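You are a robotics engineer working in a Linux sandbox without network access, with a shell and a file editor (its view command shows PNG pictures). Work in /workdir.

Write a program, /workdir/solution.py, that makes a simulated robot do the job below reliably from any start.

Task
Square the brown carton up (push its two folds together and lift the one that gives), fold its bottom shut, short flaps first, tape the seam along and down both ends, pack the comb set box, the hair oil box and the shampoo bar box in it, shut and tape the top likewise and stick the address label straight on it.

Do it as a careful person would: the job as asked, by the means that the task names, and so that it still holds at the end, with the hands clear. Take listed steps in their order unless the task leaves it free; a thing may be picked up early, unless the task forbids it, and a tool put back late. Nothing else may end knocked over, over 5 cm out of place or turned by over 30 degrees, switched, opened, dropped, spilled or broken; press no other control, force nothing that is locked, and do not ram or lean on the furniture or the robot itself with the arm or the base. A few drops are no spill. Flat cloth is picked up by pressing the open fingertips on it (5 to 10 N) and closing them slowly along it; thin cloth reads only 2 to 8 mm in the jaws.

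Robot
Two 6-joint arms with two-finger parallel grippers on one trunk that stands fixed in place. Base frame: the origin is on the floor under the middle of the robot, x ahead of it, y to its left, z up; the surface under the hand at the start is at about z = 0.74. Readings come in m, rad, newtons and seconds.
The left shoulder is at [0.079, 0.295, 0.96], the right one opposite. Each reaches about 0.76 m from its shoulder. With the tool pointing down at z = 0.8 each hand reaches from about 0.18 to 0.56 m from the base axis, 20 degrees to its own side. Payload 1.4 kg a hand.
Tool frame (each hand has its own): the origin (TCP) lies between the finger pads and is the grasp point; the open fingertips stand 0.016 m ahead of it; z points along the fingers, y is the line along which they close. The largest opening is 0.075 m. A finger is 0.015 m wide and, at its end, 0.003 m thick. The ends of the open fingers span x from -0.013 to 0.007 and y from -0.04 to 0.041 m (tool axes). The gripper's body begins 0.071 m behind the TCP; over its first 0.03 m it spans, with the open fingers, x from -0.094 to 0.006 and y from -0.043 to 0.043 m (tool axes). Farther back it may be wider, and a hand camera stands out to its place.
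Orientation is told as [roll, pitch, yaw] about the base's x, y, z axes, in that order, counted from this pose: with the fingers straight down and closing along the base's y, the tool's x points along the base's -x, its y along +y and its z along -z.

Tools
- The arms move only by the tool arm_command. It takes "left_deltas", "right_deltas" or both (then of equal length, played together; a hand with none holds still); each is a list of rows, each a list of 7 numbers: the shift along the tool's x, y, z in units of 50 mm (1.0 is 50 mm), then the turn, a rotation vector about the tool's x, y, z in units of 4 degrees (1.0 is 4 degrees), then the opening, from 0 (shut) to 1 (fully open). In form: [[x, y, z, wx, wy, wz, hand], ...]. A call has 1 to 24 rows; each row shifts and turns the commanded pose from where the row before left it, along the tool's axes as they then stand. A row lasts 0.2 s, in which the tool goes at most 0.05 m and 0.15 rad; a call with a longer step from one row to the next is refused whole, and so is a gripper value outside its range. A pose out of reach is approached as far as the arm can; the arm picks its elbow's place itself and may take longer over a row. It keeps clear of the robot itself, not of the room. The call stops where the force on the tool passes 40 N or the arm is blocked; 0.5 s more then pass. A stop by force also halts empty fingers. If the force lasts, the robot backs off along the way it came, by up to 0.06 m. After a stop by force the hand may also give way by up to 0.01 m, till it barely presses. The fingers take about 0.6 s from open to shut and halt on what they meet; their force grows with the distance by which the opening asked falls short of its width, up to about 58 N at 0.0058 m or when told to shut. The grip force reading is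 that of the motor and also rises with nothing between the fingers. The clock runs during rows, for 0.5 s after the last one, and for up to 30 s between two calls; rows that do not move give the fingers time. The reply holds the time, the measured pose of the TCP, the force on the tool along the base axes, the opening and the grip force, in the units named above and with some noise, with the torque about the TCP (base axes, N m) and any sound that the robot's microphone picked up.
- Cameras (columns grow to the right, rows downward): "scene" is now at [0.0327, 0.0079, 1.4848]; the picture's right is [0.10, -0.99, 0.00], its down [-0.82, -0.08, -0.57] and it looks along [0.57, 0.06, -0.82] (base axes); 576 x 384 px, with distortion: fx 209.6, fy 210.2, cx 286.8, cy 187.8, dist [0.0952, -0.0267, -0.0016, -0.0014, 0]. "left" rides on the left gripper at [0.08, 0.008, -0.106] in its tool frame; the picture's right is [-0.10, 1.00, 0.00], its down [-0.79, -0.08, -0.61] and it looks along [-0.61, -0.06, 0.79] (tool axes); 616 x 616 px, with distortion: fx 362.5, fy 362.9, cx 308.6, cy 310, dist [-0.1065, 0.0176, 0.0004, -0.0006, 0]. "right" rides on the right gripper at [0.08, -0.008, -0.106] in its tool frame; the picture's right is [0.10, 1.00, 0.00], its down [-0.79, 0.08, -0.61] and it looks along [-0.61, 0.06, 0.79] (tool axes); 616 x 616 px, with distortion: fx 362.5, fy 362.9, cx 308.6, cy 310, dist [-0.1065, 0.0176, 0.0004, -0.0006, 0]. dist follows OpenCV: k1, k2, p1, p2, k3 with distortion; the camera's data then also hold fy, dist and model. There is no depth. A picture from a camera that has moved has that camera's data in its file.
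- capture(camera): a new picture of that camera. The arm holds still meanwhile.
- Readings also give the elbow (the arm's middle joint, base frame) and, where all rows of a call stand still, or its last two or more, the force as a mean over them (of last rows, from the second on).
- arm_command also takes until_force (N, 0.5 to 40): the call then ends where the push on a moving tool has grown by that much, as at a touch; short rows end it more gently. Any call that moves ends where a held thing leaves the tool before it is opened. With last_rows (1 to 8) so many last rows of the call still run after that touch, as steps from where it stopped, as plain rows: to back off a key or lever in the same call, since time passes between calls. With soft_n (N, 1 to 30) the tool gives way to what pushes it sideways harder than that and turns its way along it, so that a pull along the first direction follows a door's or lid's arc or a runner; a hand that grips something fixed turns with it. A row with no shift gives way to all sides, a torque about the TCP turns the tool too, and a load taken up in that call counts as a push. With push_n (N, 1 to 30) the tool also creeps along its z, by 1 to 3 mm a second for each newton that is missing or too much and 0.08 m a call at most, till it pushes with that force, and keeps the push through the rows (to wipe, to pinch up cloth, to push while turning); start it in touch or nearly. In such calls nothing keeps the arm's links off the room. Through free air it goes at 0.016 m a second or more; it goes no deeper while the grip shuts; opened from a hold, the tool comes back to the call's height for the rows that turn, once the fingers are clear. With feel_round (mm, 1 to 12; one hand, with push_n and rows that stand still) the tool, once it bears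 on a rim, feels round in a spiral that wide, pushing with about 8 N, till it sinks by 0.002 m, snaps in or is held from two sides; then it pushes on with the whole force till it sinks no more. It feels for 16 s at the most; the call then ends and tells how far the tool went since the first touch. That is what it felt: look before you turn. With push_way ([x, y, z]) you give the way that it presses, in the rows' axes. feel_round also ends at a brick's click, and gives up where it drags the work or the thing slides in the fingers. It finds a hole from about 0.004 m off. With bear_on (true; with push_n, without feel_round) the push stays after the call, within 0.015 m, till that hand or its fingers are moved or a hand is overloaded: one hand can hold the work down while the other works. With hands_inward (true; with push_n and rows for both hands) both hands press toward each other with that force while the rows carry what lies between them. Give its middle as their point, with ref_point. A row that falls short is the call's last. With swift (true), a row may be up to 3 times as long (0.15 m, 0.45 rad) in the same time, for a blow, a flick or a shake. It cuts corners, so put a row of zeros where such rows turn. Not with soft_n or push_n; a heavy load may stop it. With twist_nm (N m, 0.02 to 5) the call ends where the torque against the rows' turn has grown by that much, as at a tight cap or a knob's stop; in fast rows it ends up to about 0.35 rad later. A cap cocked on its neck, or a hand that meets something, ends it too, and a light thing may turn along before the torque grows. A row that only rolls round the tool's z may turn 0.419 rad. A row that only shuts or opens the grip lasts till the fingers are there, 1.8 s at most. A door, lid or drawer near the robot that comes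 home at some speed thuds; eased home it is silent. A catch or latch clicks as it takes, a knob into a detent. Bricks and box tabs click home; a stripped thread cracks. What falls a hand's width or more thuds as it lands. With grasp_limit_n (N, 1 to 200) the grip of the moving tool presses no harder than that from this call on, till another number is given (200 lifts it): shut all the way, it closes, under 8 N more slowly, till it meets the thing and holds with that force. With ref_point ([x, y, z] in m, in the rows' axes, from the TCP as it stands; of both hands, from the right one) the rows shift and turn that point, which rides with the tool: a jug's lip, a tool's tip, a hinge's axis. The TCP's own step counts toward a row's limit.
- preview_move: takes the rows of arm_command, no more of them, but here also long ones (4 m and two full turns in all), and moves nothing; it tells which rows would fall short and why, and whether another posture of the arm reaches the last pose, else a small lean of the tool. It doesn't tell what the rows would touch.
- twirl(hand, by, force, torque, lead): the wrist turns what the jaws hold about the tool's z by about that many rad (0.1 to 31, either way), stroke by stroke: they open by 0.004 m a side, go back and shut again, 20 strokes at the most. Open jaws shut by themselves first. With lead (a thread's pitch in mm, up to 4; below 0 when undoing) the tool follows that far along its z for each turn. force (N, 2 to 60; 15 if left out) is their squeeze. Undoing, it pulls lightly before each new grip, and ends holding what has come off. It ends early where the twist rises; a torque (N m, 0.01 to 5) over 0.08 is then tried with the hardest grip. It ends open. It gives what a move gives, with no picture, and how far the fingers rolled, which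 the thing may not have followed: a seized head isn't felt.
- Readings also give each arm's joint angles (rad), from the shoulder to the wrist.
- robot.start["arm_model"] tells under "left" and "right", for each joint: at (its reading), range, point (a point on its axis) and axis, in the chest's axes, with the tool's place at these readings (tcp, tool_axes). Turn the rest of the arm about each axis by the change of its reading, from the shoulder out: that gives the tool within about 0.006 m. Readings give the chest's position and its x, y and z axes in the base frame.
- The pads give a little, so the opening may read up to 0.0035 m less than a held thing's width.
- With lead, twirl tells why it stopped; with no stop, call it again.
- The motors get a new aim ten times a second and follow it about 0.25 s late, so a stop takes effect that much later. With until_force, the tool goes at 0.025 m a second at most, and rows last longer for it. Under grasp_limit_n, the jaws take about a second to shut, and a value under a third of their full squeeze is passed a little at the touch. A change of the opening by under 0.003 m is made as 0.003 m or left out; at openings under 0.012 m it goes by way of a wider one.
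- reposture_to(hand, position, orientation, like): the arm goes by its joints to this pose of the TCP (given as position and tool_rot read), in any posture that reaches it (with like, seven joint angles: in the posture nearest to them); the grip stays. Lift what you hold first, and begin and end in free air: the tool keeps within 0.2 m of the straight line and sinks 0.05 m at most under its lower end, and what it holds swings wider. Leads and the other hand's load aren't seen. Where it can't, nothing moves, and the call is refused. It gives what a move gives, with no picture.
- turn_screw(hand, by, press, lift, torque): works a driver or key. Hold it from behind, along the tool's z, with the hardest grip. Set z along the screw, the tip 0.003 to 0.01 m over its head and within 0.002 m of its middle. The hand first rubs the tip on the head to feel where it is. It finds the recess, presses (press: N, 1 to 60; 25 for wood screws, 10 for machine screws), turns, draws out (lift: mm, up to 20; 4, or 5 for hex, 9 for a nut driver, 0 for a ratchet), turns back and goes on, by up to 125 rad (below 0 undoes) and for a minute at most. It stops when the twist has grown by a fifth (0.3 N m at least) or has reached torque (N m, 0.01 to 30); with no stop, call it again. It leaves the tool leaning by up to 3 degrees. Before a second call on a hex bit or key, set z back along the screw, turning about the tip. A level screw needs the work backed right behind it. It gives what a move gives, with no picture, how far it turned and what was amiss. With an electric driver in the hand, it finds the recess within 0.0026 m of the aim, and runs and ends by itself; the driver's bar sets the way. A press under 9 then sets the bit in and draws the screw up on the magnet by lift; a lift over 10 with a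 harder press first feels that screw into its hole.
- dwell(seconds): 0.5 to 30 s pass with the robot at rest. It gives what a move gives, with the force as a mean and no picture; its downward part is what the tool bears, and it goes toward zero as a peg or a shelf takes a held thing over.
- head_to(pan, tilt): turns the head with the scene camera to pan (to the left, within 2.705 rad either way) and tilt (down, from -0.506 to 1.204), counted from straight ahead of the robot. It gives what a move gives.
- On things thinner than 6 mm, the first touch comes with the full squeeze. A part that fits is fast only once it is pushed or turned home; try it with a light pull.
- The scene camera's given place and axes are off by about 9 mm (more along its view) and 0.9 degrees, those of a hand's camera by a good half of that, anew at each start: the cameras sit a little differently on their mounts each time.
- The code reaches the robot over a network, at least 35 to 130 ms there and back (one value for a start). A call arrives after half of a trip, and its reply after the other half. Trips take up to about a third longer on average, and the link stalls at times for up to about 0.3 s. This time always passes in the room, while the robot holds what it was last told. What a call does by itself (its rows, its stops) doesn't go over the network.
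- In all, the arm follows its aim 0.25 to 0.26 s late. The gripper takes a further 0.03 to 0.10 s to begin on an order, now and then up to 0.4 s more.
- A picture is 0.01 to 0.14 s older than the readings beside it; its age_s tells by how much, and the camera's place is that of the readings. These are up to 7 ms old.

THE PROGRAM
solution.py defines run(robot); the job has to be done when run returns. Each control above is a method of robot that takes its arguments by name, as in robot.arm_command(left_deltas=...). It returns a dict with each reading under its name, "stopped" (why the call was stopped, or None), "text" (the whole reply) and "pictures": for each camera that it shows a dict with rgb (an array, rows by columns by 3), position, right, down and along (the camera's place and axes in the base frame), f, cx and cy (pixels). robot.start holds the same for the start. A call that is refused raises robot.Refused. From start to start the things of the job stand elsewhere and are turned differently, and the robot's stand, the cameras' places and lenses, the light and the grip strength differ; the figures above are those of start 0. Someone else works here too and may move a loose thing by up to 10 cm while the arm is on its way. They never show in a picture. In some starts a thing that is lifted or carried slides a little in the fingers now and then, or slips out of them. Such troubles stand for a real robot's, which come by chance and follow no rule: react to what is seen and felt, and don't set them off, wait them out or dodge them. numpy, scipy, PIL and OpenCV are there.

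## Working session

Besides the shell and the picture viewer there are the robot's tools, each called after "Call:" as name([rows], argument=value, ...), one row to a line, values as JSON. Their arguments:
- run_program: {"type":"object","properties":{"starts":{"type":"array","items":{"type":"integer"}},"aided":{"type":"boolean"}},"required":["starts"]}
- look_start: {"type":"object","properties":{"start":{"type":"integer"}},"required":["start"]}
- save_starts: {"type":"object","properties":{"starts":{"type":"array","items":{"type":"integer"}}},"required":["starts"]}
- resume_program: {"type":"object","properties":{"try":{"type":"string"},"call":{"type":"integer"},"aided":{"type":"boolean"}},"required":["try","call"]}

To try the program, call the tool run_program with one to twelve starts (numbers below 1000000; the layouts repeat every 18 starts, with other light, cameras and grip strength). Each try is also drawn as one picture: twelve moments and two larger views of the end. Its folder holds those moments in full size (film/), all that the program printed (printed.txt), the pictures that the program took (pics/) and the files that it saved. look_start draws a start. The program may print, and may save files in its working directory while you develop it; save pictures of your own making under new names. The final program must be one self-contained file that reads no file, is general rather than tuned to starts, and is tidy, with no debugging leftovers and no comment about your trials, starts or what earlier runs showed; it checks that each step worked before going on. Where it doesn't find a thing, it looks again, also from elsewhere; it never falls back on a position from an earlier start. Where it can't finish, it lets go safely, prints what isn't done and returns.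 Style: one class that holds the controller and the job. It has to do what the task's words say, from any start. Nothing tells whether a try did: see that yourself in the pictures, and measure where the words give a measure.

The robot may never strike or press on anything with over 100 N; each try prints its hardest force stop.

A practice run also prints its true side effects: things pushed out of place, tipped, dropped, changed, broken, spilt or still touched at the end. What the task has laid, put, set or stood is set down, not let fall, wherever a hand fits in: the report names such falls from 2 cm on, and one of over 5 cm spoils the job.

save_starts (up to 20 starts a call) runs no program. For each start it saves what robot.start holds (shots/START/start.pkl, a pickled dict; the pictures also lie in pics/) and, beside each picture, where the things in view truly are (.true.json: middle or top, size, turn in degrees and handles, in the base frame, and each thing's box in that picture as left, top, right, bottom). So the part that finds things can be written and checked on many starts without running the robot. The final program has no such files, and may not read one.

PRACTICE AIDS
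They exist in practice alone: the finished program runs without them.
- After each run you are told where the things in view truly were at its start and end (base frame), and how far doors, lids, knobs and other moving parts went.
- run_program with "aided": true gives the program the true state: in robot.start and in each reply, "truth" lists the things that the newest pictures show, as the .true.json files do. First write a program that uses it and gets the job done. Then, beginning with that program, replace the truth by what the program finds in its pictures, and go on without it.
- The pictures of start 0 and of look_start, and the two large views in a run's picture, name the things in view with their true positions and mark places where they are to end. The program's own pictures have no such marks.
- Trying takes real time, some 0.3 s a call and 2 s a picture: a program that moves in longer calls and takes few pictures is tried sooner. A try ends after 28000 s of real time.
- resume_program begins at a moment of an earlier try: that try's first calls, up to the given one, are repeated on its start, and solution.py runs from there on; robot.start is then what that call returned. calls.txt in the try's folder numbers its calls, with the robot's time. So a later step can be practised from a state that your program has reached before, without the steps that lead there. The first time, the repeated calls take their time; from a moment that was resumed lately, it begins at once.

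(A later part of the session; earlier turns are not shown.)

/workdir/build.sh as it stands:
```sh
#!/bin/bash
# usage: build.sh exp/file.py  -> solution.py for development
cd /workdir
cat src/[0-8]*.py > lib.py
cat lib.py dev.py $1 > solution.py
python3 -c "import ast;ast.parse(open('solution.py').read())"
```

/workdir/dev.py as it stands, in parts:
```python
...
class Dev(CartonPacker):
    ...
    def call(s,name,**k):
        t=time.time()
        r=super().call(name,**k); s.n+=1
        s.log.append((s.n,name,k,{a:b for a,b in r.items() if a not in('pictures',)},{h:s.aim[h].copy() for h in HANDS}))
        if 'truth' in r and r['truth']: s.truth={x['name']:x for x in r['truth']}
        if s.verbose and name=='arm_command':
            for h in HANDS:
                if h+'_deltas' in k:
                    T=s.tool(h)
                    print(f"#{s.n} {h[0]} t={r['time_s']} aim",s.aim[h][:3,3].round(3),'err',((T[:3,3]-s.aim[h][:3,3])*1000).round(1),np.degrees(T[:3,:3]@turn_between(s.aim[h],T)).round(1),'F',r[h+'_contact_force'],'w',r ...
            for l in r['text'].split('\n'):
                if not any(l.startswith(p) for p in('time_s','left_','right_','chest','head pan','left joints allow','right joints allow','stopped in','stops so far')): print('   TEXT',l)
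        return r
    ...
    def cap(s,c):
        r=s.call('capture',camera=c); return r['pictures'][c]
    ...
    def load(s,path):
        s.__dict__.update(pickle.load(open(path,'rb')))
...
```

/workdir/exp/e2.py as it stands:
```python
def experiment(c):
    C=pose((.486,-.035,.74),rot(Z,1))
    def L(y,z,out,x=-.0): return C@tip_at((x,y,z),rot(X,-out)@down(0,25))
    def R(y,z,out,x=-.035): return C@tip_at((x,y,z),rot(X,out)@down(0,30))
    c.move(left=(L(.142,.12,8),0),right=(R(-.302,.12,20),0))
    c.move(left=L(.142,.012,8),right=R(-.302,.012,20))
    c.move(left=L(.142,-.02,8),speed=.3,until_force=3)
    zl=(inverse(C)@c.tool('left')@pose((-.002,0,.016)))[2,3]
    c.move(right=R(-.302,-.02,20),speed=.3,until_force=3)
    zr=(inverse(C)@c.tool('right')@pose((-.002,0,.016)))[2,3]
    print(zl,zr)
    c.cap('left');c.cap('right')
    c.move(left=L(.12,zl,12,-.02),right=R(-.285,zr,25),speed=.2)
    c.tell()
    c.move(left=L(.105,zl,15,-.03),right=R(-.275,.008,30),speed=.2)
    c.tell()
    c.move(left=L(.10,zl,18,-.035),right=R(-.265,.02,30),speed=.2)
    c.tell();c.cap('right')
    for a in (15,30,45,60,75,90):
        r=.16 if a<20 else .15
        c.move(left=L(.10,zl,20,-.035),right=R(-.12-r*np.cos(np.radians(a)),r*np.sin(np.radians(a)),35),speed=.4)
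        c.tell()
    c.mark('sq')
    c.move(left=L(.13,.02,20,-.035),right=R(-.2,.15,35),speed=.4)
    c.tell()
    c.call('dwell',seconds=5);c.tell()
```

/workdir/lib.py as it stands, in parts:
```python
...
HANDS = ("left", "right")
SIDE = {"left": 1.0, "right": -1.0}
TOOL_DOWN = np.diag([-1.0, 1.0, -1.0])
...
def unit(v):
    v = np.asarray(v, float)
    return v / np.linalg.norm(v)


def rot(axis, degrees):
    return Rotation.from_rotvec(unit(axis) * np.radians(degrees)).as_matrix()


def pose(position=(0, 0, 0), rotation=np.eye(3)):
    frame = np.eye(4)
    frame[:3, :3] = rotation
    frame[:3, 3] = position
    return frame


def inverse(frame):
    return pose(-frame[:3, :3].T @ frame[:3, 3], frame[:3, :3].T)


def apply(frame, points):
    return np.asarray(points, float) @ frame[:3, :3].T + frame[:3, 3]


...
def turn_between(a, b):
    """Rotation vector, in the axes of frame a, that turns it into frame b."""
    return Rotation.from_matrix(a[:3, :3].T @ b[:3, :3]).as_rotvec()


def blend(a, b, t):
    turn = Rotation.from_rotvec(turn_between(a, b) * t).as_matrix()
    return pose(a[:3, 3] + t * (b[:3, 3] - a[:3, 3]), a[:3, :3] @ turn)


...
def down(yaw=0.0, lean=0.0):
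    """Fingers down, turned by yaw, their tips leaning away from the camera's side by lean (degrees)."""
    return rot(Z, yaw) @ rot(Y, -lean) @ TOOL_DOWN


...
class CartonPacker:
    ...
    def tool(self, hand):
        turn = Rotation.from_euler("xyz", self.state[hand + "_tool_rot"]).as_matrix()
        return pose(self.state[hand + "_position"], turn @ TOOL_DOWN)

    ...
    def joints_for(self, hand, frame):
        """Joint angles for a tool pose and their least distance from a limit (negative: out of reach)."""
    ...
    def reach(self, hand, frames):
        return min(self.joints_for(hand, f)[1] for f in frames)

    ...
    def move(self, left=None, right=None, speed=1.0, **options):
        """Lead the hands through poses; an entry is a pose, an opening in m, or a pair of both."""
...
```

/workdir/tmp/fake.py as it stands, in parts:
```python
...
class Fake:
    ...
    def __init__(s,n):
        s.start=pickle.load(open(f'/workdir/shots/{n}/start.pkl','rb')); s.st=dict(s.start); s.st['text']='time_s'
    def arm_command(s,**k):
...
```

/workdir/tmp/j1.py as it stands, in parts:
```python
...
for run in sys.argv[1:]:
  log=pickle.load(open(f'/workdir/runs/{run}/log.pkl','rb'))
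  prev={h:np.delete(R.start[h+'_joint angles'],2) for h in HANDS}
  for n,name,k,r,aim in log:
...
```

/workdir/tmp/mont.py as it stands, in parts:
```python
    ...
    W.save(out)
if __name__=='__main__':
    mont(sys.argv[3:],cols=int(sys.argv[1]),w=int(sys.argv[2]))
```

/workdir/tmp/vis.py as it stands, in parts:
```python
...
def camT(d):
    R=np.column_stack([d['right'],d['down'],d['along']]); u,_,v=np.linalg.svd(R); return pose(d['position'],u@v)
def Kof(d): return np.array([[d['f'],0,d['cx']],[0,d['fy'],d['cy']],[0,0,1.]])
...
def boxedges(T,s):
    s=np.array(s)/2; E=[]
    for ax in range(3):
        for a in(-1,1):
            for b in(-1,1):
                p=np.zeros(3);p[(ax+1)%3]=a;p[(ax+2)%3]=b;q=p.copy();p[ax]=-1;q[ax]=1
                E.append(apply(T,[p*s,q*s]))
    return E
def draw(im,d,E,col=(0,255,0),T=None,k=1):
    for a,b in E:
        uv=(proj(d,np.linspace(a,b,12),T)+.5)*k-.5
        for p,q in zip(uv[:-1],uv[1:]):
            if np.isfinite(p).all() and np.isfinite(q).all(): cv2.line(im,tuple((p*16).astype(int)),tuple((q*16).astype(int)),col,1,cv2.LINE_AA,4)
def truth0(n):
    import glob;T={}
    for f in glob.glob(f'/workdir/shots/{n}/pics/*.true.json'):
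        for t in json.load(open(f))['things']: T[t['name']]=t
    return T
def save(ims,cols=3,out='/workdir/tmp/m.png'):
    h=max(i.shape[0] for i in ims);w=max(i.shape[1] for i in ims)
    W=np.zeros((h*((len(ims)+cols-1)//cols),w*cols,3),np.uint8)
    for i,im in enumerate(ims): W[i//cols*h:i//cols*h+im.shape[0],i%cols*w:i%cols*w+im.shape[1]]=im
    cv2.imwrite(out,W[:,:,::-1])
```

```bash
cd /workdir; cat > exp/e3.py <<'E'
def experiment(c):
    rng=np.random.default_rng(1)
    T=c.truth={x['name']:x for x in c.state['truth']}
    K=np.array(T['brown carton inside']['top'])+(.045,0,0); K[2]=.74
    park={'left':pose((.22,.22,1.0),down(0,10)),'right':pose((.2,-.45,1.0),down(0,10))}
    c.move(left=park['left'],right=park['right']); c.cap('scene')
    for h in HANDS:
        n=0
        while n<26:
            p=np.array([rng.uniform(.25,K[0]+.1),rng.uniform(-.2,.2) if h=='left' else rng.uniform(-.45,.08),rng.uniform(.87,1.05)])
            R=rot(Z,rng.uniform(-60,60))@rot(Y,-rng.uniform(-10,70))@down(rng.uniform(-110,110))
            P=pose(p,R); cam=apply(P,(.08,0,-.106)); ax=R@unit((-.4,0,.9))
            if ax[2]>-.4: continue
            hit=cam+ax*(.74-cam[2])/ax[2]
            if np.linalg.norm(hit-K-(.03,.05 if h=='left' else -.1,0))>.17: continue
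            path=[blend(c.aim[h],P,t) for t in np.linspace(0,1,12)]
            if c.reach(h,path)<.1: continue
            pts=np.array([apply(f,[(.08,0,-.106),(-.044,0,-.166),(-.09,0,-.07)]) for f in path]).reshape(-1,3)
            if pts[:,2].min()<.88 or pts[:,1].max()>.3 or ((pts[:,0]<.2)&(pts[:,2]<1.0)).any() or (h=='right' and pts[:,1].max()>.09): continue
            c.move(**{h:P}); c.cap(h); n+=1
            if n%4==0: c.cap('scene')
        c.move(**{h:park[h]})
E
sed -i 's/^def experiment(c):/def experiment(c):\n    c.verbose=False/' exp/e3.py
python3 - <<'E'
s=open('/workdir/tmp/fake.py').read()
s=s.replace("s.st=dict(s.start);","import glob,json; s.start['truth']=[t for f in glob.glob(f'/workdir/shots/{n}/pics/*.true.json') for t in json.load(open(f))['things']]; s.st=dict(s.start);")
open('/workdir/tmp/fake.py','w').write(s)
E
./build.sh exp/e3.py; for i in 0 1 2; do timeout 60 python3 tmp/fake.py $i| grep -v TRUTH; done
```

```text
(no output)
```

Call:
run_program(starts=[0,1,2], aided=true)

```text
start 0: the program ran to its end; ended at 138 s after 120 calls; force stops 0; side effects: none; picture: runs/007_start0/film.png
truly, at the start (base frame, m): brown carton middle [0.486, -0.035, 0.742], turned -89.0 degrees; comb set box middle [0.358, 0.193, 0.753], turned -91.0 degrees; brown carton inside top [0.441, -0.036, 0.828], turned -89.0 degrees; hair oil box middle [0.429, 0.188, 0.76], turned -95.0 degrees; shampoo bar box middle [0.516, 0.18, 0.756], turned -90.0 degrees; address label middle [0.606, 0.202, 0.815], turned -81.0 degrees; brown carton left bottom flap middle [0.395, -0.002, 0.749], turned to 0.0 degrees (shut 90.0, open 0.0); brown carton front bottom flap middle [0.392, -0.037, 0.742], turned to 0.0 degrees (shut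 90.0, open 0.0); brown carton back bottom flap middle [0.396, -0.207, 0.752], turned to 0.0 degrees (shut 90.0, open 0.0); brown carton left wall middle [0.485, 0.0, 0.749], turned to 2.0 degrees (shut 90.0, open 0.0); brown carton back wall middle [0.489, -0.205, 0.752], turned to 178.0 degrees (shut 90.0, open 0.0); label feeder middle [0.632, 0.206, 0.777], turned -81.0 degrees; brown carton left top flap middle [0.575, 0.002, 0.749], turned to 0.0 degrees (shut 90.0, open 0.0); brown carton front top flap middle [0.58, -0.033, 0.742], turned to 0.0 degrees (shut 90.0, open 0.0); brown carton back top flap middle [0.583, -0.203, 0.752], turned to 0.0 degrees (shut 90.0, open 0.0)
truly, at the end (base frame, m): brown carton middle [0.486, -0.035, 0.742], turned -89.0 degrees; comb set box middle [0.358, 0.193, 0.753], turned -91.0 degrees; brown carton inside top [0.441, -0.036, 0.828], turned -89.0 degrees; hair oil box middle [0.429, 0.188, 0.76], turned -95.0 degrees; shampoo bar box middle [0.516, 0.18, 0.756], turned -90.0 degrees; address label middle [0.606, 0.202, 0.815], turned -81.0 degrees; brown carton left bottom flap middle [0.395, -0.002, 0.749], turned to 0.0 degrees (shut 90.0, open 0.0); brown carton right bottom flap middle [0.4, -0.242, 0.745], turned to -0.0 degrees (shut 90.0, open 0.0); red tape gun middle [0.483, -0.404, 0.769], turned 2.0 degrees; brown carton back bottom flap middle [0.396, -0.207, 0.752], turned to 0.0 degrees (shut 90.0, open 0.0); brown carton front bottom flap middle [0.392, -0.037, 0.742], turned to 0.0 degrees (shut 90.0, open 0.0); brown carton left wall middle [0.485, 0.0, 0.749], turned to 2.0 degrees (shut 90.0, open 0.0)
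truly, parts that move: brown carton left bottom flap turns from 90 (shut) to 0 (open) degrees: 0 at the start, 0 to 0 on the way, 0 at the end; brown carton front bottom flap turns from 90 (shut) to 0 (open) degrees: 0 at the start, 0 to 0 on the way, 0 at the end; brown carton back bottom flap turns from 90 (shut) to 0 (open) degrees: 0 at the start, 0 to 0 on the way, 0 at the end; brown carton left wall turns from 90 (shut) to 0 (open) degrees: 2 at the start, 2 to 2 on the way, 2 at the end; brown carton back wall turns from 90 (shut) to 0 (open) degrees: 178 at the start, 178 to 178 on the way, 178 at the end; brown carton left top flap turns from 90 (shut) to 0 (open) degrees: 0 at the start, 0 to 0 on the way, 0 at the end; brown carton front top flap turns from 90 (shut) to 0 (open) degrees: 0 at the start, 0 to 0 on the way, 0 at the end; brown carton back top flap turns from 90 (shut) to 0 (open) degrees: 0 at the start, 0 to 0 on the way, 0 at the end

start 1: the program ran to its end; ended at 135 s after 120 calls; force stops 0; side effects: none; picture: runs/007_start1/film.png
truly, at the start (base frame, m): brown carton middle [0.38, 0.006, 0.742], turned -87.0 degrees; comb set box middle [0.314, 0.233, 0.753], turned -89.0 degrees; brown carton inside top [0.335, 0.004, 0.828], turned -87.0 degrees; hair oil box middle [0.383, 0.217, 0.76], turned -86.0 degrees; shampoo bar box middle [0.467, 0.212, 0.756], turned -99.0 degrees; address label middle [0.554, 0.223, 0.815], turned -94.0 degrees; brown carton back bottom flap middle [0.295, -0.168, 0.752], turned to 0.0 degrees (shut 90.0, open 0.0); brown carton back wall middle [0.389, -0.164, 0.752], turned to 178.0 degrees (shut 90.0, open 0.0); brown carton front bottom flap middle [0.286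, 0.001, 0.742], turned to 0.0 degrees (shut 90.0, open 0.0); brown carton left bottom flap middle [0.288, 0.037, 0.749], turned to 0.0 degrees (shut 90.0, open 0.0); brown carton left wall middle [0.378, 0.041, 0.749], turned to 2.0 degrees (shut 90.0, open 0.0); brown carton back top flap middle [0.482, -0.159, 0.752], turned to 0.0 degrees (shut 90.0, open 0.0); brown carton front top flap middle [0.474, 0.011, 0.742], turned to 0.0 degrees (shut 90.0, open 0.0); brown carton left top flap middle [0.468, 0.046, 0.749], turned to 0.0 degrees (shut 90.0, open 0.0); label feeder middle [0.58, 0.222, 0.777], turned -94.0 degrees; red tape gun middle [0.443, -0.355, 0.769], turned 2.0 degrees
truly, at the end (base frame, m): brown carton middle [0.38, 0.006, 0.742], turned -87.0 degrees; comb set box middle [0.314, 0.233, 0.753], turned -89.0 degrees; brown carton inside top [0.335, 0.004, 0.828], turned -87.0 degrees; hair oil box middle [0.383, 0.217, 0.76], turned -86.0 degrees; shampoo bar box middle [0.467, 0.212, 0.756], turned -99.0 degrees; address label middle [0.554, 0.223, 0.815], turned -94.0 degrees; brown carton left bottom flap middle [0.288, 0.037, 0.749], turned to 0.0 degrees (shut 90.0, open 0.0); brown carton front bottom flap middle [0.286, 0.001, 0.742], turned to 0.0 degrees (shut 90.0, open 0.0); brown carton left wall middle [0.378, 0.041, 0.749], turned to 2.0 degrees (shut 90.0, open 0.0); brown carton right bottom flap middle [0.301, -0.203, 0.745], turned to -0.0 degrees (shut 90.0, open 0.0); red tape gun middle [0.443, -0.355, 0.769], turned 2.0 degrees; brown carton back bottom flap middle [0.295, -0.168, 0.752], turned to 0.0 degrees (shut 90.0, open 0.0); brown carton right wall middle [0.39, -0.199, 0.745], turned to 2.0 degrees (shut 90.0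, open 0.0); brown carton left top flap middle [0.468, 0.046, 0.749], turned to 0.0 degrees (shut 90.0, open 0.0); brown carton back wall middle [0.389, -0.164, 0.752], turned to 178.0 degrees (shut 90.0, open 0.0); brown carton front top flap middle [0.474, 0.011, 0.742], turned to 0.0 degrees (shut 90.0, open 0.0)
truly, parts that move: brown carton back bottom flap turns from 90 (shut) to 0 (open) degrees: 0 at the start, 0 to 0 on the way, 0 at the end; brown carton back wall turns from 90 (shut) to 0 (open) degrees: 178 at the start, 178 to 178 on the way, 178 at the end; brown carton front bottom flap turns from 90 (shut) to 0 (open) degrees: 0 at the start, 0 to 0 on the way, 0 at the end; brown carton left bottom flap turns from 90 (shut) to 0 (open) degrees: 0 at the start, 0 to 0 on the way, 0 at the end; brown carton left wall turns from 90 (shut) to 0 (open) degrees: 2 at the start, 2 to 2 on the way, 2 at the end; brown carton back top flap turns from 90 (shut) to 0 (open) degrees: 0 at the start, 0 to 0 on the way, 0 at the end; brown carton front top flap turns from 90 (shut) to 0 (open) degrees: 0 at the start, 0 to 0 on the way, 0 at the end; brown carton left top flap turns from 90 (shut) to 0 (open) degrees: 0 at the start, 0 to 0 on the way, 0 at the end

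start 2: the program ran to its end; ended at 149 s after 120 calls; force stops 0; side effects: none; picture: runs/007_start2/film.png
truly, at the start (base frame, m): brown carton middle [0.424, -0.039, 0.742], turned -78.0 degrees; comb set box middle [0.336, 0.202, 0.753], turned -88.0 degrees; brown carton inside top [0.38, -0.048, 0.828], turned -78.0 degrees; hair oil box middle [0.43, 0.223, 0.76], turned -88.0 degrees; shampoo bar box middle [0.511, 0.222, 0.756], turned -78.0 degrees; address label middle [0.595, 0.255, 0.815], turned -91.0 degrees; brown carton left bottom flap middle [0.328, -0.023, 0.749], turned to 0.0 degrees (shut 90.0, open 0.0); brown carton front bottom flap middle [0.332, -0.058, 0.742], turned to 0.0 degrees (shut 90.0, open 0.0); brown carton left wall middle [0.416, -0.005, 0.749], turned to 2.0 degrees (shut 90.0, open 0.0); brown carton back bottom flap middle [0.367, -0.225, 0.752], turned to 0.0 degrees (shut 90.0, open 0.0); label feeder middle [0.621, 0.254, 0.777], turned -91.0 degrees; brown carton left top flap middle [0.504, 0.014, 0.749], turned to 0.0 degrees (shut 90.0, open 0.0); brown carton back wall middle [0.459, -0.205, 0.752], turned to 178.0 degrees (shut 90.0, open 0.0); brown carton front top flap middle [0.515, -0.019, 0.742], turned to 0.0 degrees (shut 90.0, open 0.0); brown carton back top flap middle [0.551, -0.185, 0.752], turned to 0.0 degrees (shut 90.0, open 0.0); red tape gun middle [0.463, -0.389, 0.769], turned 5.0 degrees
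truly, at the end (base frame, m): brown carton middle [0.424, -0.039, 0.742], turned -78.0 degrees; comb set box middle [0.336, 0.202, 0.753], turned -88.0 degrees; brown carton inside top [0.38, -0.048, 0.828], turned -78.0 degrees; hair oil box middle [0.43, 0.223, 0.76], turned -88.0 degrees; shampoo bar box middle [0.511, 0.222, 0.756], turned -78.0 degrees; address label middle [0.595, 0.255, 0.815], turned -91.0 degrees; brown carton right bottom flap middle [0.379, -0.258, 0.745], turned to -0.0 degrees (shut 90.0, open 0.0); brown carton left bottom flap middle [0.328, -0.023, 0.749], turned to 0.0 degrees (shut 90.0, open 0.0); brown carton back bottom flap middle [0.367, -0.225, 0.752], turned to 0.0 degrees (shut 90.0, open 0.0); red tape gun middle [0.463, -0.389, 0.769], turned 5.0 degrees; brown carton left wall middle [0.416, -0.005, 0.749], turned to 2.0 degrees (shut 90.0, open 0.0); brown carton front bottom flap middle [0.332, -0.058, 0.742], turned to 0.0 degrees (shut 90.0, open 0.0); brown carton left top flap middle [0.504, 0.014, 0.749], turned to 0.0 degrees (shut 90.0, open 0.0); brown carton back wall middle [0.459, -0.205, 0.752], turned to 178.0 degrees (shut 90.0, open 0.0)
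truly, parts that move: brown carton left bottom flap turns from 90 (shut) to 0 (open) degrees: 0 at the start, 0 to 0 on the way, 0 at the end; brown carton front bottom flap turns from 90 (shut) to 0 (open) degrees: 0 at the start, 0 to 0 on the way, 0 at the end; brown carton left wall turns from 90 (shut) to 0 (open) degrees: 2 at the start, 2 to 2 on the way, 2 at the end; brown carton back bottom flap turns from 90 (shut) to 0 (open) degrees: 0 at the start, 0 to 0 on the way, 0 at the end; brown carton left top flap turns from 90 (shut) to 0 (open) degrees: 0 at the start, 0 to 0 on the way, 0 at the end; brown carton back wall turns from 90 (shut) to 0 (open) degrees: 178 at the start, 178 to 178 on the way, 178 at the end; brown carton front top flap turns from 90 (shut) to 0 (open) degrees: 0 at the start, 0 to 0 on the way, 0 at the end; brown carton back top flap turns from 90 (shut) to 0 (open) degrees: 0 at the start, 0 to 0 on the way, 0 at the end
```

```bash
ls /workdir/runs
```

```text
002_start0
003_start0
004_start0
005_start0
006_start0
007_start0
007_start1
007_start2
```

```bash
cd /workdir/tmp; cat > ba.py <<'E'
from vis import *
import glob,itertools,scipy.sparse as sp
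from scipy.sparse.linalg import spsolve
def rot_v(v): return Rotation.from_rotvec(v).as_matrix()
def loadrun(run):
    log=pickle.load(open(f'/workdir/runs/{run}/log.pkl','rb'))
    files=sorted(glob.glob(f'/workdir/runs/{run}/pics/*.png'))[3:]
    V=[];last=None;i=0;pq={};lq={}
    for n,name,k,r,aim in log:
        if name=='arm_command':
            last=r
            for h in HANDS:
                if h+'_deltas' in k: pq[h]=lq.get(h); lq[h]=np.delete(r[h+'_joint angles'],2)
        if name=='capture':
            d=load(files[i]);i+=1;assert k['camera'] in files[i-1]
            d['cam']=k['camera'];d['state']=last;d['file']=files[i-1];d['aim']=aim; d['prevq']=pq.get(d['cam']);V.append(d)
    return V
def feats(V):
    sift=cv2.SIFT_create(2500,contrastThreshold=.015)
    for h in HANDS:
        G=np.array([cv2.cvtColor(v['rgb'],cv2.COLOR_RGB2GRAY) for v in V if v['cam']==h])
        m=np.percentile(G,75,axis=0); mask=cv2.dilate((m<.6*np.median(m[450:] if 0 else m[:200])).astype(np.uint8),np.ones((15,15)))==0
        for v in V:
            if v['cam']==h: v['mask']=mask.astype(np.uint8)
    for v in V:
        g=cv2.createCLAHE(3,(6,6)).apply(cv2.cvtColor(v['rgb'],cv2.COLOR_RGB2GRAY))
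        s=1
        if v['cam']=='scene': g=cv2.resize(g,None,fx=2,fy=2,interpolation=cv2.INTER_CUBIC);s=2
        k,de=sift.detectAndCompute(g,v.get('mask'))
        v['uv']=(np.array([p.pt for p in k])-.25+.5)/s-.5
        v['de']=np.sqrt(de/de.sum(1,keepdims=True)).astype(np.float32)
        v['xy']=cv2.undistortPointsIter(v['uv'][:,None],Kof(v),v['dist'],None,None,(3,30,1e-9))[:,0]; v['T']=camT(v)
def match(V):
    par={}
    def find(a):
        while par.setdefault(a,a)!=a: a=par[a]
        return a
    for i,j in itertools.combinations(range(len(V)),2):
        a,b=V[i],V[j]
        S=a['de']@b['de'].T; jj=S.argmax(1); s1=S[np.arange(len(S)),jj]; back=S.argmax(0)
        S[np.arange(len(S)),jj]=0; s2=S.max(1)
        ii=np.where((np.sqrt(2-2*s1+1e-6)<.8*np.sqrt(2-2*s2))&(back[jj]==np.arange(len(S))))[0]; jj=jj[ii]
        if len(ii)<12: continue
        T=inverse(b['T'])@a['T']; pa=np.c_[a['xy'][ii],np.ones(len(ii))]@T[:3,:3].T; pb=np.c_[b['xy'][jj],np.ones(len(ii))]
        l=np.cross(T[:3,3],pa); ok=np.abs((l*pb).sum(1))/np.hypot(l[:,0],l[:,1])<.2; ii,jj=ii[ok],jj[ok]
        if len(ii)<12: continue
        E,inl=cv2.findEssentialMat(a['xy'][ii],b['xy'][jj],np.eye(3),cv2.RANSAC,.999,1.2/360)
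        if inl is None or inl.sum()<12: continue
        for p,q in zip(ii[inl[:,0]>0],jj[inl[:,0]>0]): par[find((i,p))]=find((j,q))
    tr={}
    for a in list(par): tr.setdefault(find(a),[]).append(a)
    return [t for t in tr.values() if len(t)>=3 and len({a for a,_ in t})==len(t)]
def solve(V,tr):
    ci=np.array([a for t in tr for a,_ in t]);pi=np.array([n for n,t in enumerate(tr) for _ in t]);xy=np.array([V[a]['xy'][b] for t in tr for a,b in t])
    T=np.array([v['T'] for v in V]);T0=T.copy();f=np.array([v['f'] for v in V])[ci]
    def tri():
        d=np.einsum('nij,nj->ni',T[ci,:3,:3],np.c_[xy,np.ones(len(xy))]);d/=np.linalg.norm(d,axis=1)[:,None]
        M=np.eye(3)-d[:,:,None]*d[:,None];A=np.zeros((len(tr),3,3));b=np.zeros((len(tr),3))
        np.add.at(A,pi,M);np.add.at(b,pi,np.einsum('nij,nj->ni',M,T[ci,:3,3]))
        return np.linalg.solve(A+1e-6*np.eye(3),b[...,None])[...,0]
    P=tri();nc=len(V)
    for it,sc in enumerate([20,20,10,10,5,5,3,2,2,1,1,1,.7,.7,.7,.7,.7,.7,.7,.7]):
        if it in(3,6): P=tri()
        Q=np.einsum('nji,nj->ni',T[ci,:3,:3],P[pi]-T[ci,:3,3]);good=Q[:,2]>.05;Q[~good,2]=1
        r=(Q[:,:2]/Q[:,2:]-xy)*f[:,None];e=np.linalg.norm(r,axis=1);w=np.sqrt(good/(1+(e/sc)**2)**(1 if it<12 else 2))
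        D=np.zeros((len(Q),2,3));D[:,0,0]=D[:,1,1]=1/Q[:,2];D[:,:,2]=-Q[:,:2]/Q[:,2:]**2;D*=(f*w)[:,None,None]
        JP=np.einsum('nij,nkj->nik',D,T[ci,:3,:3]);Jr=np.cross(JP,(P[pi]-T[ci,:3,3])[:,None])
        Jv=np.concatenate([-JP,Jr,JP],2);cols=np.concatenate([ci[:,None]*6+np.arange(6),nc*6+pi[:,None]*3+np.arange(3)],1)
        J=sp.csr_matrix((Jv.ravel(),(np.repeat(np.arange(2*len(Q)),9),np.repeat(cols[:,None],2,1).ravel())),shape=(2*len(Q),nc*6+3*len(P)))
        pw=np.r_[np.tile([1/.02]*3+[1/.1]*3,nc)**2,np.full(3*len(P),10.)]
        pr=np.r_[np.c_[T[:,:3,3]-T0[:,:3,3],Rotation.from_matrix(T[:,:3,:3]@T0[:,:3,:3].transpose(0,2,1)).as_rotvec()].ravel(),np.zeros(3*len(P))]
        H=(J.T@J+sp.diags(pw)).tocsr();g=J.T@(r*w[:,None]).ravel()+pw*pr
        A=H[:nc*6,:nc*6].toarray();B=H[:nc*6,nc*6:];Cb=H[nc*6:,nc*6:].tobsr((3,3));Ci=sp.bsr_matrix((np.linalg.inv(Cb.data),Cb.indices,Cb.indptr)).tocsr()
        BC=B@Ci;S=A-(BC@B.T).toarray();dc=-np.linalg.solve(S,g[:nc*6]-BC@g[nc*6:]);dp=-Ci@(g[nc*6:]+B.T@dc)
        dc=dc.reshape(-1,6);T[:,:3,3]+=dc[:,:3];T[:,:3,:3]=rot_v(dc[:,3:])@T[:,:3,:3];P+=dp.reshape(-1,3)
    print('obs',len(e),'median',np.median(e),'inl',(e<1.5).mean())
    for i,v in enumerate(V): v['Tba']=T[i];v['n']=int(((ci==i)&(e<1.5)).sum())
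    ok=np.bincount(pi,e<1.5)>=3
    return P[ok]
if __name__=='__main__':
    for run in sys.argv[1:]:
        V=loadrun(run);feats(V);tr=match(V);P=solve(V,tr)
        print([v['n'] for v in V])
        for v in V:
            for k in('de','uv','xy','mask','rgb'): v.pop(k,None)
        pickle.dump((V,P),open(f'ba_{run}.pkl','wb'))
E
time python3 ba.py 007_start0 007_start1 007_start2
```

```text
obs 15682 median 0.2543330328234432 inl 0.8373294222675679
[183, 444, 231, 226, 288, 151, 196, 215, 452, 122, 170, 62, 256, 312, 254, 141, 308, 242, 260, 387, 183, 288, 486, 290, 270, 185, 148, 220, 265, 570, 143, 226, 187, 114, 198, 171, 77, 107, 247, 113, 79, 152, 124, 210, 37, 134, 171, 100, 203, 139, 37, 82, 30, 255, 71, 174, 175, 148, 203, 130, 279, 307, 152, 145, 206]
obs 11580 median 0.22810685095249897 inl 0.8516407599309154
[223, 325, 199, 56, 198, 193, 161, 205, 225, 77, 175, 41, 151, 255, 297, 172, 205, 157, 123, 293, 222, 282, 162, 255, 216, 204, 193, 101, 142, 147, 202, 209, 363, 56, 133, 84, 38, 164, 57, 134, 249, 161, 187, 82, 62, 120, 69, 119, 104, 151, 101, 128, 99, 175, 213, 13, 53, 105, 42, 55, 90, 60, 175, 94, 60]
obs 16646 median 0.2042335296345419 inl 0.880631983659738
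[403, 466, 273, 316, 17, 365, 210, 116, 191, 472, 385, 516, 46, 23, 136, 405, 262, 302, 212, 351, 390, 199, 294, 363, 161, 382, 509, 227, 219, 281, 381, 477, 145, 209, 120, 85, 285, 300, 119, 91, 196, 57, 284, 42, 39, 80, 21, 309, 75, 27, 376, 237, 342, 182, 181, 66, 73, 268, 108, 143, 168, 157, 355, 148, 21]/workdir/tmp/ba.py:45: RuntimeWarning: invalid value encountered in divide
  l=np.cross(T[:3,3],pa); ok=np.abs((l*pb).sum(1))/np.hypot(l[:,0],l[:,1])<.2; ii,jj=ii[ok],jj[ok]

real	2m34.625s
user	4m48.417s
sys	0m3.170s
```

```bash
cd /workdir/tmp; cat > fit.py <<'E'
from ba import *
def fk(h,q,chest=np.array([0,0,.96])):
    s=SIDE[h];R=rot_v(Z*-s*q[0]);p=chest+(.06,.3*s,0);P=[p];A=[Z*-s];p=p+R@(.02,0,0)
    P.append(p);A.append(R@Y);R=R@rot_v(Y*q[1]);p=p+R@(0,0,.264)
    P.append(p);A.append(R@Y);R=R@rot_v(Y*q[2]);p=p+R@(-.06,0,.245)
    P.append(p);A.append(R@Y);R=R@rot_v(Y*(q[3]-np.pi));p=p+R@(0,0,-.074)
    P.append(p);A.append(R@X*s);R=R@rot_v(X*s*(q[4]-np.pi/2))
    P.append(p);A.append(R@Z*s);R=R@rot_v(Z*s*q[5])@TOOL_DOWN
    return pose(p+R@(.044,0,.1663),R),np.array(P),np.array(A)
def torque(h,q):
    T,P,A=fk(h,q)
    ms=[(1.47,(P[1]+P[2])/2,1),(.98,(P[2]+P[3])/2,2),(.47,(P[3]+P[4])/2,3),(.4,P[4],4),(.7,apply(T,(-.035,0,-.1)),5)]
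    return np.array([sum(np.cross(c-P[j],(0,0,-9.81*m))@A[j] for m,c,l in ms if l>=j) for j in range(6)])
class R_: start=pickle.load(open('/workdir/shots/0/start.pkl','rb'))
c=CartonPacker(R_)
def prep(run):
    V,P=pickle.load(open(f'ba_{run}.pkl','rb'))
    H=[v for v in V if v['cam']!='scene' and v['n']>50]
    for v in H:
        c.state=v['state'];h=v['cam'];v['tool']=c.tool(h);v['q']=c.joints_for(h,v['tool'])[0];v['M']=inverse(v['tool'])@v['T'];v['tau']=torque(h,v['q'])
        v['lag']=v['q']-c.joints_for(h,v['aim'][h])[0]
    return V,P,H
def se3(x): return pose(x[:3],rot_v(x[3:6]))
if __name__=='__main__':
  for run in sys.argv[1:]:
    V,P,H=prep(run)
    print(run,'mount spread',np.std([v['M'][:3,3] for v in H if v['cam']=='left'],0))
    for mode in (0,1,2,3):
        def res(x,show=False):
            G=se3(x[:6]);out=[]
            for v in H:
                k=7+30*(v['cam']=='right');y=x[k:k+30]
                dq=y[:6]+(mode>0)*y[12:18]*v['tau']+(mode>1)*y[18:24]*np.tanh(v['tau']/.05)+(mode>2)*y[24:30]*v['lag']*100
                Tm=fk(v['cam'],v['q']+dq)[0]@v['M']@se3(y[6:12])
                Tb=v['Tba'].copy();Tb[:3,3]=(Tb[:3,3]-(.4,0,.74))*(1+x[6])+(.4,0,.74);Tb=G@Tb
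                out.append(np.r_[(Tb[:3,3]-Tm[:3,3])*1000,Tm[:3,:3]@turn_between(Tm,Tb)*300])
            out=np.array(out)
            if show: return out
            return np.r_[out.ravel(),x*8]
        s=least_squares(res,np.zeros(67),loss='soft_l1',max_nfev=15);o=res(s.x,True)
        print('mode',mode,'rms',o.std(0).round(2),'G',s.x[:7])
        for k in(7,37):
            print('   off',(s.x[k:k+6]*1e3).round(),'mount',(s.x[k+6:k+12]*1e3).round(),*(['flex',(s.x[k+12:k+18]*1e3).round(1)] if mode else []),*(['play',(s.x[k+18:k+24]*1e3).round(1)] if mode>1 else []),*(['lag',(s.x[k+24:k+30]*1e3).round(1)] if mode>2 else []))
E
time OMP_NUM_THREADS=1 python3 fit.py 007_start0 007_start1 007_start2
```

```text
007_start0 mount spread [0.0002 0.0003 0.0002]
mode 0 rms [0.66 0.7  0.76 1.05 0.88 0.86] G [-0.0078  0.0306  0.002   0.0154  0.0092 -0.0252 -0.0087]
   off [ -4.  20.  -3.  14.  -1. -25.] mount [  7.  -4.  -5.   4. -27.  30.]
   off [ 11.  10.   0. -14.  16.  47.] mount [3. 3. 3. 4. 1. 7.]
mode 1 rms [0.61 0.69 0.59 0.82 0.64 0.84] G [-0.0122  0.0301  0.0019  0.0149  0.0131 -0.0256 -0.0085]
   off [ -3.  16.  -1.  13.  -2. -24.] mount [  7.  -4.  -4.   5. -26.  30.] flex [ 0.   0.5 -0.   6.1 15.7 33.5]
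   off [ 12.   3.   6. -15.  17.  25.] mount [  6.   3.   3.   6. -14.  24.] flex [ 0.   1.1 -0.6  8.7 32.4 52.4]
mode 2 rms [0.61 0.7  0.55 0.74 0.6  0.84] G [-0.0128  0.0299  0.0019  0.0148  0.0135 -0.0253 -0.0087]
   off [ -3.   8.   1.  11.  -2. -30.] mount [  6.  -4.  -4.   5. -23.  25.] flex [  0.    0.4  -0.7   3.3  10.3 -37.5] play [-0.   8.2  1.5  3.   1.   4.4]
   off [ 12.   1.   4. -16.  17.  26.] mount [  6.   3.   3.   7. -13.  24.] flex [-0.   1.1 -0.8  8.7 13.6  0.7] play [-0.   1.   3.6  0.2  4.4  2.9]
mode 3 rms [0.48 0.45 0.51 0.66 0.53 0.51] G [-0.0135  0.0299  0.0026  0.0148  0.0142 -0.0258 -0.0101]
   off [ -2.   9.  -0.  13.  -2. -29.] mount [  6.  -4.  -4.   5. -23.  26.] flex [  0.    0.6  -0.4   3.8  -1.8 -27.2] play [-0.   8.5 -0.2  1.6  1.8  3.9] lag [5.9 0.6 0.1 0.8 1.9 2.8]
   off [ 11.   1.   4. -15.  17.  24.] mount [  6.   3.   3.   7. -14.  25.] flex [-0.   1.2 -1.1  7.3 11.   7.8] play [-0.   0.9  3.8  1.   4.6  2.7] lag [5.3 0.9 0.2 2.2 1.7 2.6]
007_start1 mount spread [0.0003 0.0003 0.0002]
mode 0 rms [0.55 0.73 0.52 0.69 0.86 0.76] G [-0.0324 -0.0089  0.0042 -0.0084  0.0269 -0.0344  0.0207]
   off [44. 10. -7. 12. 27. -4.] mount [ 4.  0.  0. -8. -5. 10.]
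   off [-42.  10.  13.  86. -20. -10.] mount [  3.   4. -10.   5.  13.  -8.]
mode 1 rms [3.2  1.81 1.06 1.08 0.94 0.83] G [-0.022  -0.0064 -0.0037 -0.0067  0.0155 -0.0242  0.0147]
   off [ 38.  -8.   1. -13.  36.  -6.] mount [ 3. -1.  2. -9. -2.  6.] flex [ 0.   0.5  4.9  0.9 -1.4  0.5]
   off [-23.  13.   2.  26. -16.  -8.] mount [  2.   8. -14.   7.   9.  -3.] flex [ 0.   0.2 10.3  1.1  0.3 -0.2]
mode 2 rms [0.95 0.85 0.63 0.67 0.45 0.73] G [-0.0327 -0.0052 -0.0066 -0.005   0.0262 -0.0327  0.0229]
   off [ 46.   0.   0. -14.  32.  -6.] mount [ 4. -2.  2. -7. -2.  6.] flex [0.  1.  4.  1.3 0.9 0.2] play [-0.   0.4  0.3  2.9  2.5  4.2]
   off [-39.   5.   3.  54. -22. -12.] mount [ 3.  1. -8.  7. 11. -6.] flex [ 0.   0.   6.7 -3.1  0.9  0. ] play [0.  5.2 2.9 3.1 2.4 0.3]
mode 3 rms [3.58 2.06 1.27 1.17 0.75 0.74] G [-0.0197 -0.0078 -0.0025 -0.0078  0.0139 -0.0193  0.0125]
   off [ 35.  -6.   1. -10.  37.  -6.] mount [ 3. -1.  2. -9. -3.  5.] flex [-0.   0.8  4.4 -2.3 -0.4  0.2] play [-0.  -6.4  0.9  2.1 -1.3  3.2] lag [3.6 1.6 2.1 2.6 0.7 3. ]
   off [-17.   9.   2.  23. -14.  -9.] mount [  2.  10. -16.   8.  10.  -4.] flex [-0.   0.2  9.2  0.1  0.2 -0.1] play [-0.   9.3  2.1  1.1  0.5 -2.7] lag [ 8.7  2.1  1.3 -0.   1.3 -1.1]
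007_start2 mount spread [0.0003 0.0002 0.0002]
mode 0 rms [0.65 0.66 0.51 0.62 0.61 0.77] G [-0.0087 -0.0067 -0.0014  0.004   0.011   0.0274 -0.0006]
   off [ 7.  4. -6. -6. 12. 22.] mount [ -5.  -2.   1.  -6.  21. -17.]
   off [ -6.  10.  -8.   3.   2. -33.] mount [  5.  -1.  14.  -2.   5. -11.]
mode 1 rms [0.57 0.63 0.42 0.46 0.34 0.75] G [-0.0112 -0.0055 -0.0008  0.0049  0.0128  0.0273 -0.0005]
   off [ 7. -4. 11. -5. 14. 29.] mount [ -5.  -2.   1.  -5.  17. -12.] flex [-0.   0.7 -3.3 12.4 26.1  9.7]
   off [ -5.   4. -14.   4.   1. -26.] mount [  4.  -1.  14.  -1.   8. -14.] flex [-0.   0.6  1.3  5.5  7.8 19.5]
mode 2 rms [0.58 0.64 0.42 0.41 0.28 0.75] G [-0.0115 -0.0054 -0.001   0.0051  0.013   0.0275 -0.0005]
   off [ 7. -2.  6. -6. 14. 30.] mount [ -5.  -2.   1.  -5.  17. -11.] flex [ -0.    0.7  -3.5  10.5  14.  -17.7] play [ 0.  -1.9  6.4  1.   2.2  2.1]
   off [ -5.   2.  -7.   3.   1. -29.] mount [  4.  -1.  14.  -1.   7. -12.] flex [ 0.   0.6  1.3  4.9 -3.  23.2] play [ 0.   2.3 -6.6  0.5  2.1 -0.5]
mode 3 rms [0.83 0.72 0.43 0.48 0.47 0.52] G [-0.0126 -0.0073 -0.0012  0.0049  0.0135  0.0304 -0.001 ]
   off [12. -1. -1. -5. 15. 28.] mount [ -5.  -2.   1.  -4.  21. -19.] flex [-0.   0.7 -0.8  8.9  2.2 -0. ] play [-0.  -1.  -0.9  1.6  3.4 -0.4] lag [ 5.6  0.4 -0.1  0.5  0.9  1.6]
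   off [ -7.   1.  -3.   3.  -0. -24.] mount [  3.  -2.  15.  -1.  13. -21.] flex [ 0.   0.9 -0.3  6.7 -0.9  0.1] play [ 0.   1.  -2.6  1.5  1.7  0.2] lag [ 5.3  0.2 -0.6  0.5  1.7  1.2]
real	0m48.713s
user	0m48.549s
sys	0m0.060s
```

```bash
cd /workdir/tmp; cat > fit2.py <<'E'
from fit import *
def edges0(n):
    T=truth0(n);E=[]
    for k in('comb set box','hair oil box','shampoo bar box'):
        t=T[k];E+=boxedges(pose(t['centre'],rot(Z,t['yaw'])),t['size'])
    t=T['brown carton'];C=pose((*t['centre'][:2],.74),rot(Z,t['yaw']+90))
    return E+boxedges(C@pose((0,-.085,.012)),(.27,.41,0))
ims=[]
for run in sys.argv[1:]:
    V,P,H=prep(run)
    def res(x,show=False):
        G=se3(x[:6]);out=[]
        for v in H:
            k=7+12*(v['cam']=='right');y=x[k:k+12]
            v['true']=fk(v['cam'],v['q']+y[:6])[0]
            v['Tm']=Tm=v['true']@v['M']@se3(y[6:12])
            Tb=v['Tba'].copy();Tb[:3,3]=(Tb[:3,3]-(.4,0,.74))*(1+x[6])+(.4,0,.74);Tb=G@Tb
            out.append(np.r_[(Tb[:3,3]-Tm[:3,3])*1000,Tm[:3,:3]@turn_between(Tm,Tb)*300])
        out=np.array(out)
        return out if show else np.r_[out.ravel(),x*2]
    s=least_squares(res,np.zeros(31));o=res(s.x,True);sd=np.sqrt(np.diag(np.linalg.inv(s.jac.T@s.jac)))*.7
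    print(run,'rms',o.std(0).round(2),s.x[:7])
    for k,h in((7,'left'),(19,'right')):
        print('   off',(s.x[k:k+6]*1e3).round(),'mount',(s.x[k+6:k+12]*1e3).round(),'sd',(sd[k:k+12]*1e3).round())
        e=np.array([np.r_[(v['true'][:3,3]-v['tool'][:3,3])*1e3,np.degrees(v['tool'][:3,:3]@turn_between(v['tool'],v['true']))] for v in H if v['cam']==h]);print('    tcp err',e.mean(0).round(1),e.std(0).round(1))
    Q=apply(se3(s.x[:6]),(P-(.4,0,.74))*(1+s.x[6])+(.4,0,.74));Q=Q[(abs(Q[:,2]-.74)<.02)&(Q[:,0]>.25)&(Q[:,0]<.9)]
    print('   z hist',np.histogram(Q[:,2],np.arange(.724,.761,.002))[0])
    E=edges0(int(run.split('start')[1]))
    for v in (H[3],H[10],H[-4]):
        d=load(v['file']);im=(255*(d['rgb']/255.)**.7).astype(np.uint8);draw(im,d,E,T=v['Tm']);ims.append(im[::-1,::-1])
save(ims)
E
time OMP_NUM_THREADS=1 python3 fit2.py 007_start0 007_start1 007_start2
```

```text
007_start0 rms [0.63 0.71 0.74 0.95 0.87 0.87] [-0.0063  0.031   0.002   0.0157  0.0078 -0.0254 -0.0094]
   off [-5. 19. -3. 14. -0. 27.] mount [ 13.  -3.  -5.   4. -59.  72.] sd [  1.   2.   3.   2.   1. 188.  24.   1.   1.   1. 115. 149.]
    tcp err [-1.3  2.6 -6.9  0.6  1.3  1.7] [1.3 0.9 1.3 0.4 0.5 0.1]
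   off [ 10.   9.   1. -15.  15. 806.] mount [ -81.   25.   20.    5.  464. -595.] sd [  1.   2.   2.   2.   1. 193.  18.  12.   9.   1. 118. 153.]
    tcp err [ -5.4  21.1  -7.6  17.1  -0.1 -39.5] [20.2 13.2 11.4  9.6 10.7  5.5]
   z hist [  3   9   6   8  14  24  19  17  21  42  51 133  88  27  11  12  11  13]
007_start1 rms [0.54 0.67 0.52 0.69 0.85 0.75] [-0.0326 -0.0085  0.0027 -0.0081  0.0271 -0.0351  0.022 ]
   off [ 45.  11.  -4.   8.  27. 144.] mount [ 23.   1.   1.  -8. -96. 127.] sd [  1.   2.   3.   3.   1. 176.  22.   3.   2.   1. 108. 139.]
    tcp err [ -9.3 -11.2  -2.6  -0.2  -0.4   5.4] [4.2 2.7 1.2 1.6 1.5 0.4]
   off [-42.   9.  15.  85. -21. -12.] mount [ 3.  3. -9.  5. 12. -7.] sd [  1.   2.   3.   3.   1. 164.  21.   1.   1.   1. 100. 130.]
    tcp err [-15.1 -20.6  -6.5  -2.1   5.8  -1.7] [5.  6.1 5.6 1.5 0.4 0.2]
   z hist [ 1  2  0  1  3  4  7 12  9  9  9 21 34 56 21 15 11 20]
007_start2 rms [0.64 0.66 0.51 0.61 0.63 0.75] [-0.0085 -0.0063 -0.0012  0.0043  0.0106  0.0266 -0.0008]
   off [ 7.  4. -6. -6. 12. -4.] mount [ -9.  -1.   1.  -6.  37. -37.] sd [  1.   2.   3.   3.   1. 202.  25.   2.   2.   1. 124. 159.]
    tcp err [ 1.6 -2.5  0.5  0.2 -0.8 -0.5] [0.8 0.6 0.7 0.2 0.1 0.1]
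   off [  -6.    9.   -8.    3.    2. -199.] mount [ 24.   1.  16.  -1. -97. 121.] sd [  1.   2.   3.   3.   1. 183.  21.   4.   3.   1. 112. 144.]
    tcp err [ 3.7 -7.3 -0.2 -3.  -0.1 10. ] [4.7 2.9 2.9 2.3 2.5 1.2]
   z hist [ 1  0  2  2  6  5 13 14 19 14 17 18 48 73 36 15 16 13]
real	0m4.822s
user	0m4.631s
sys	0m0.107s
```

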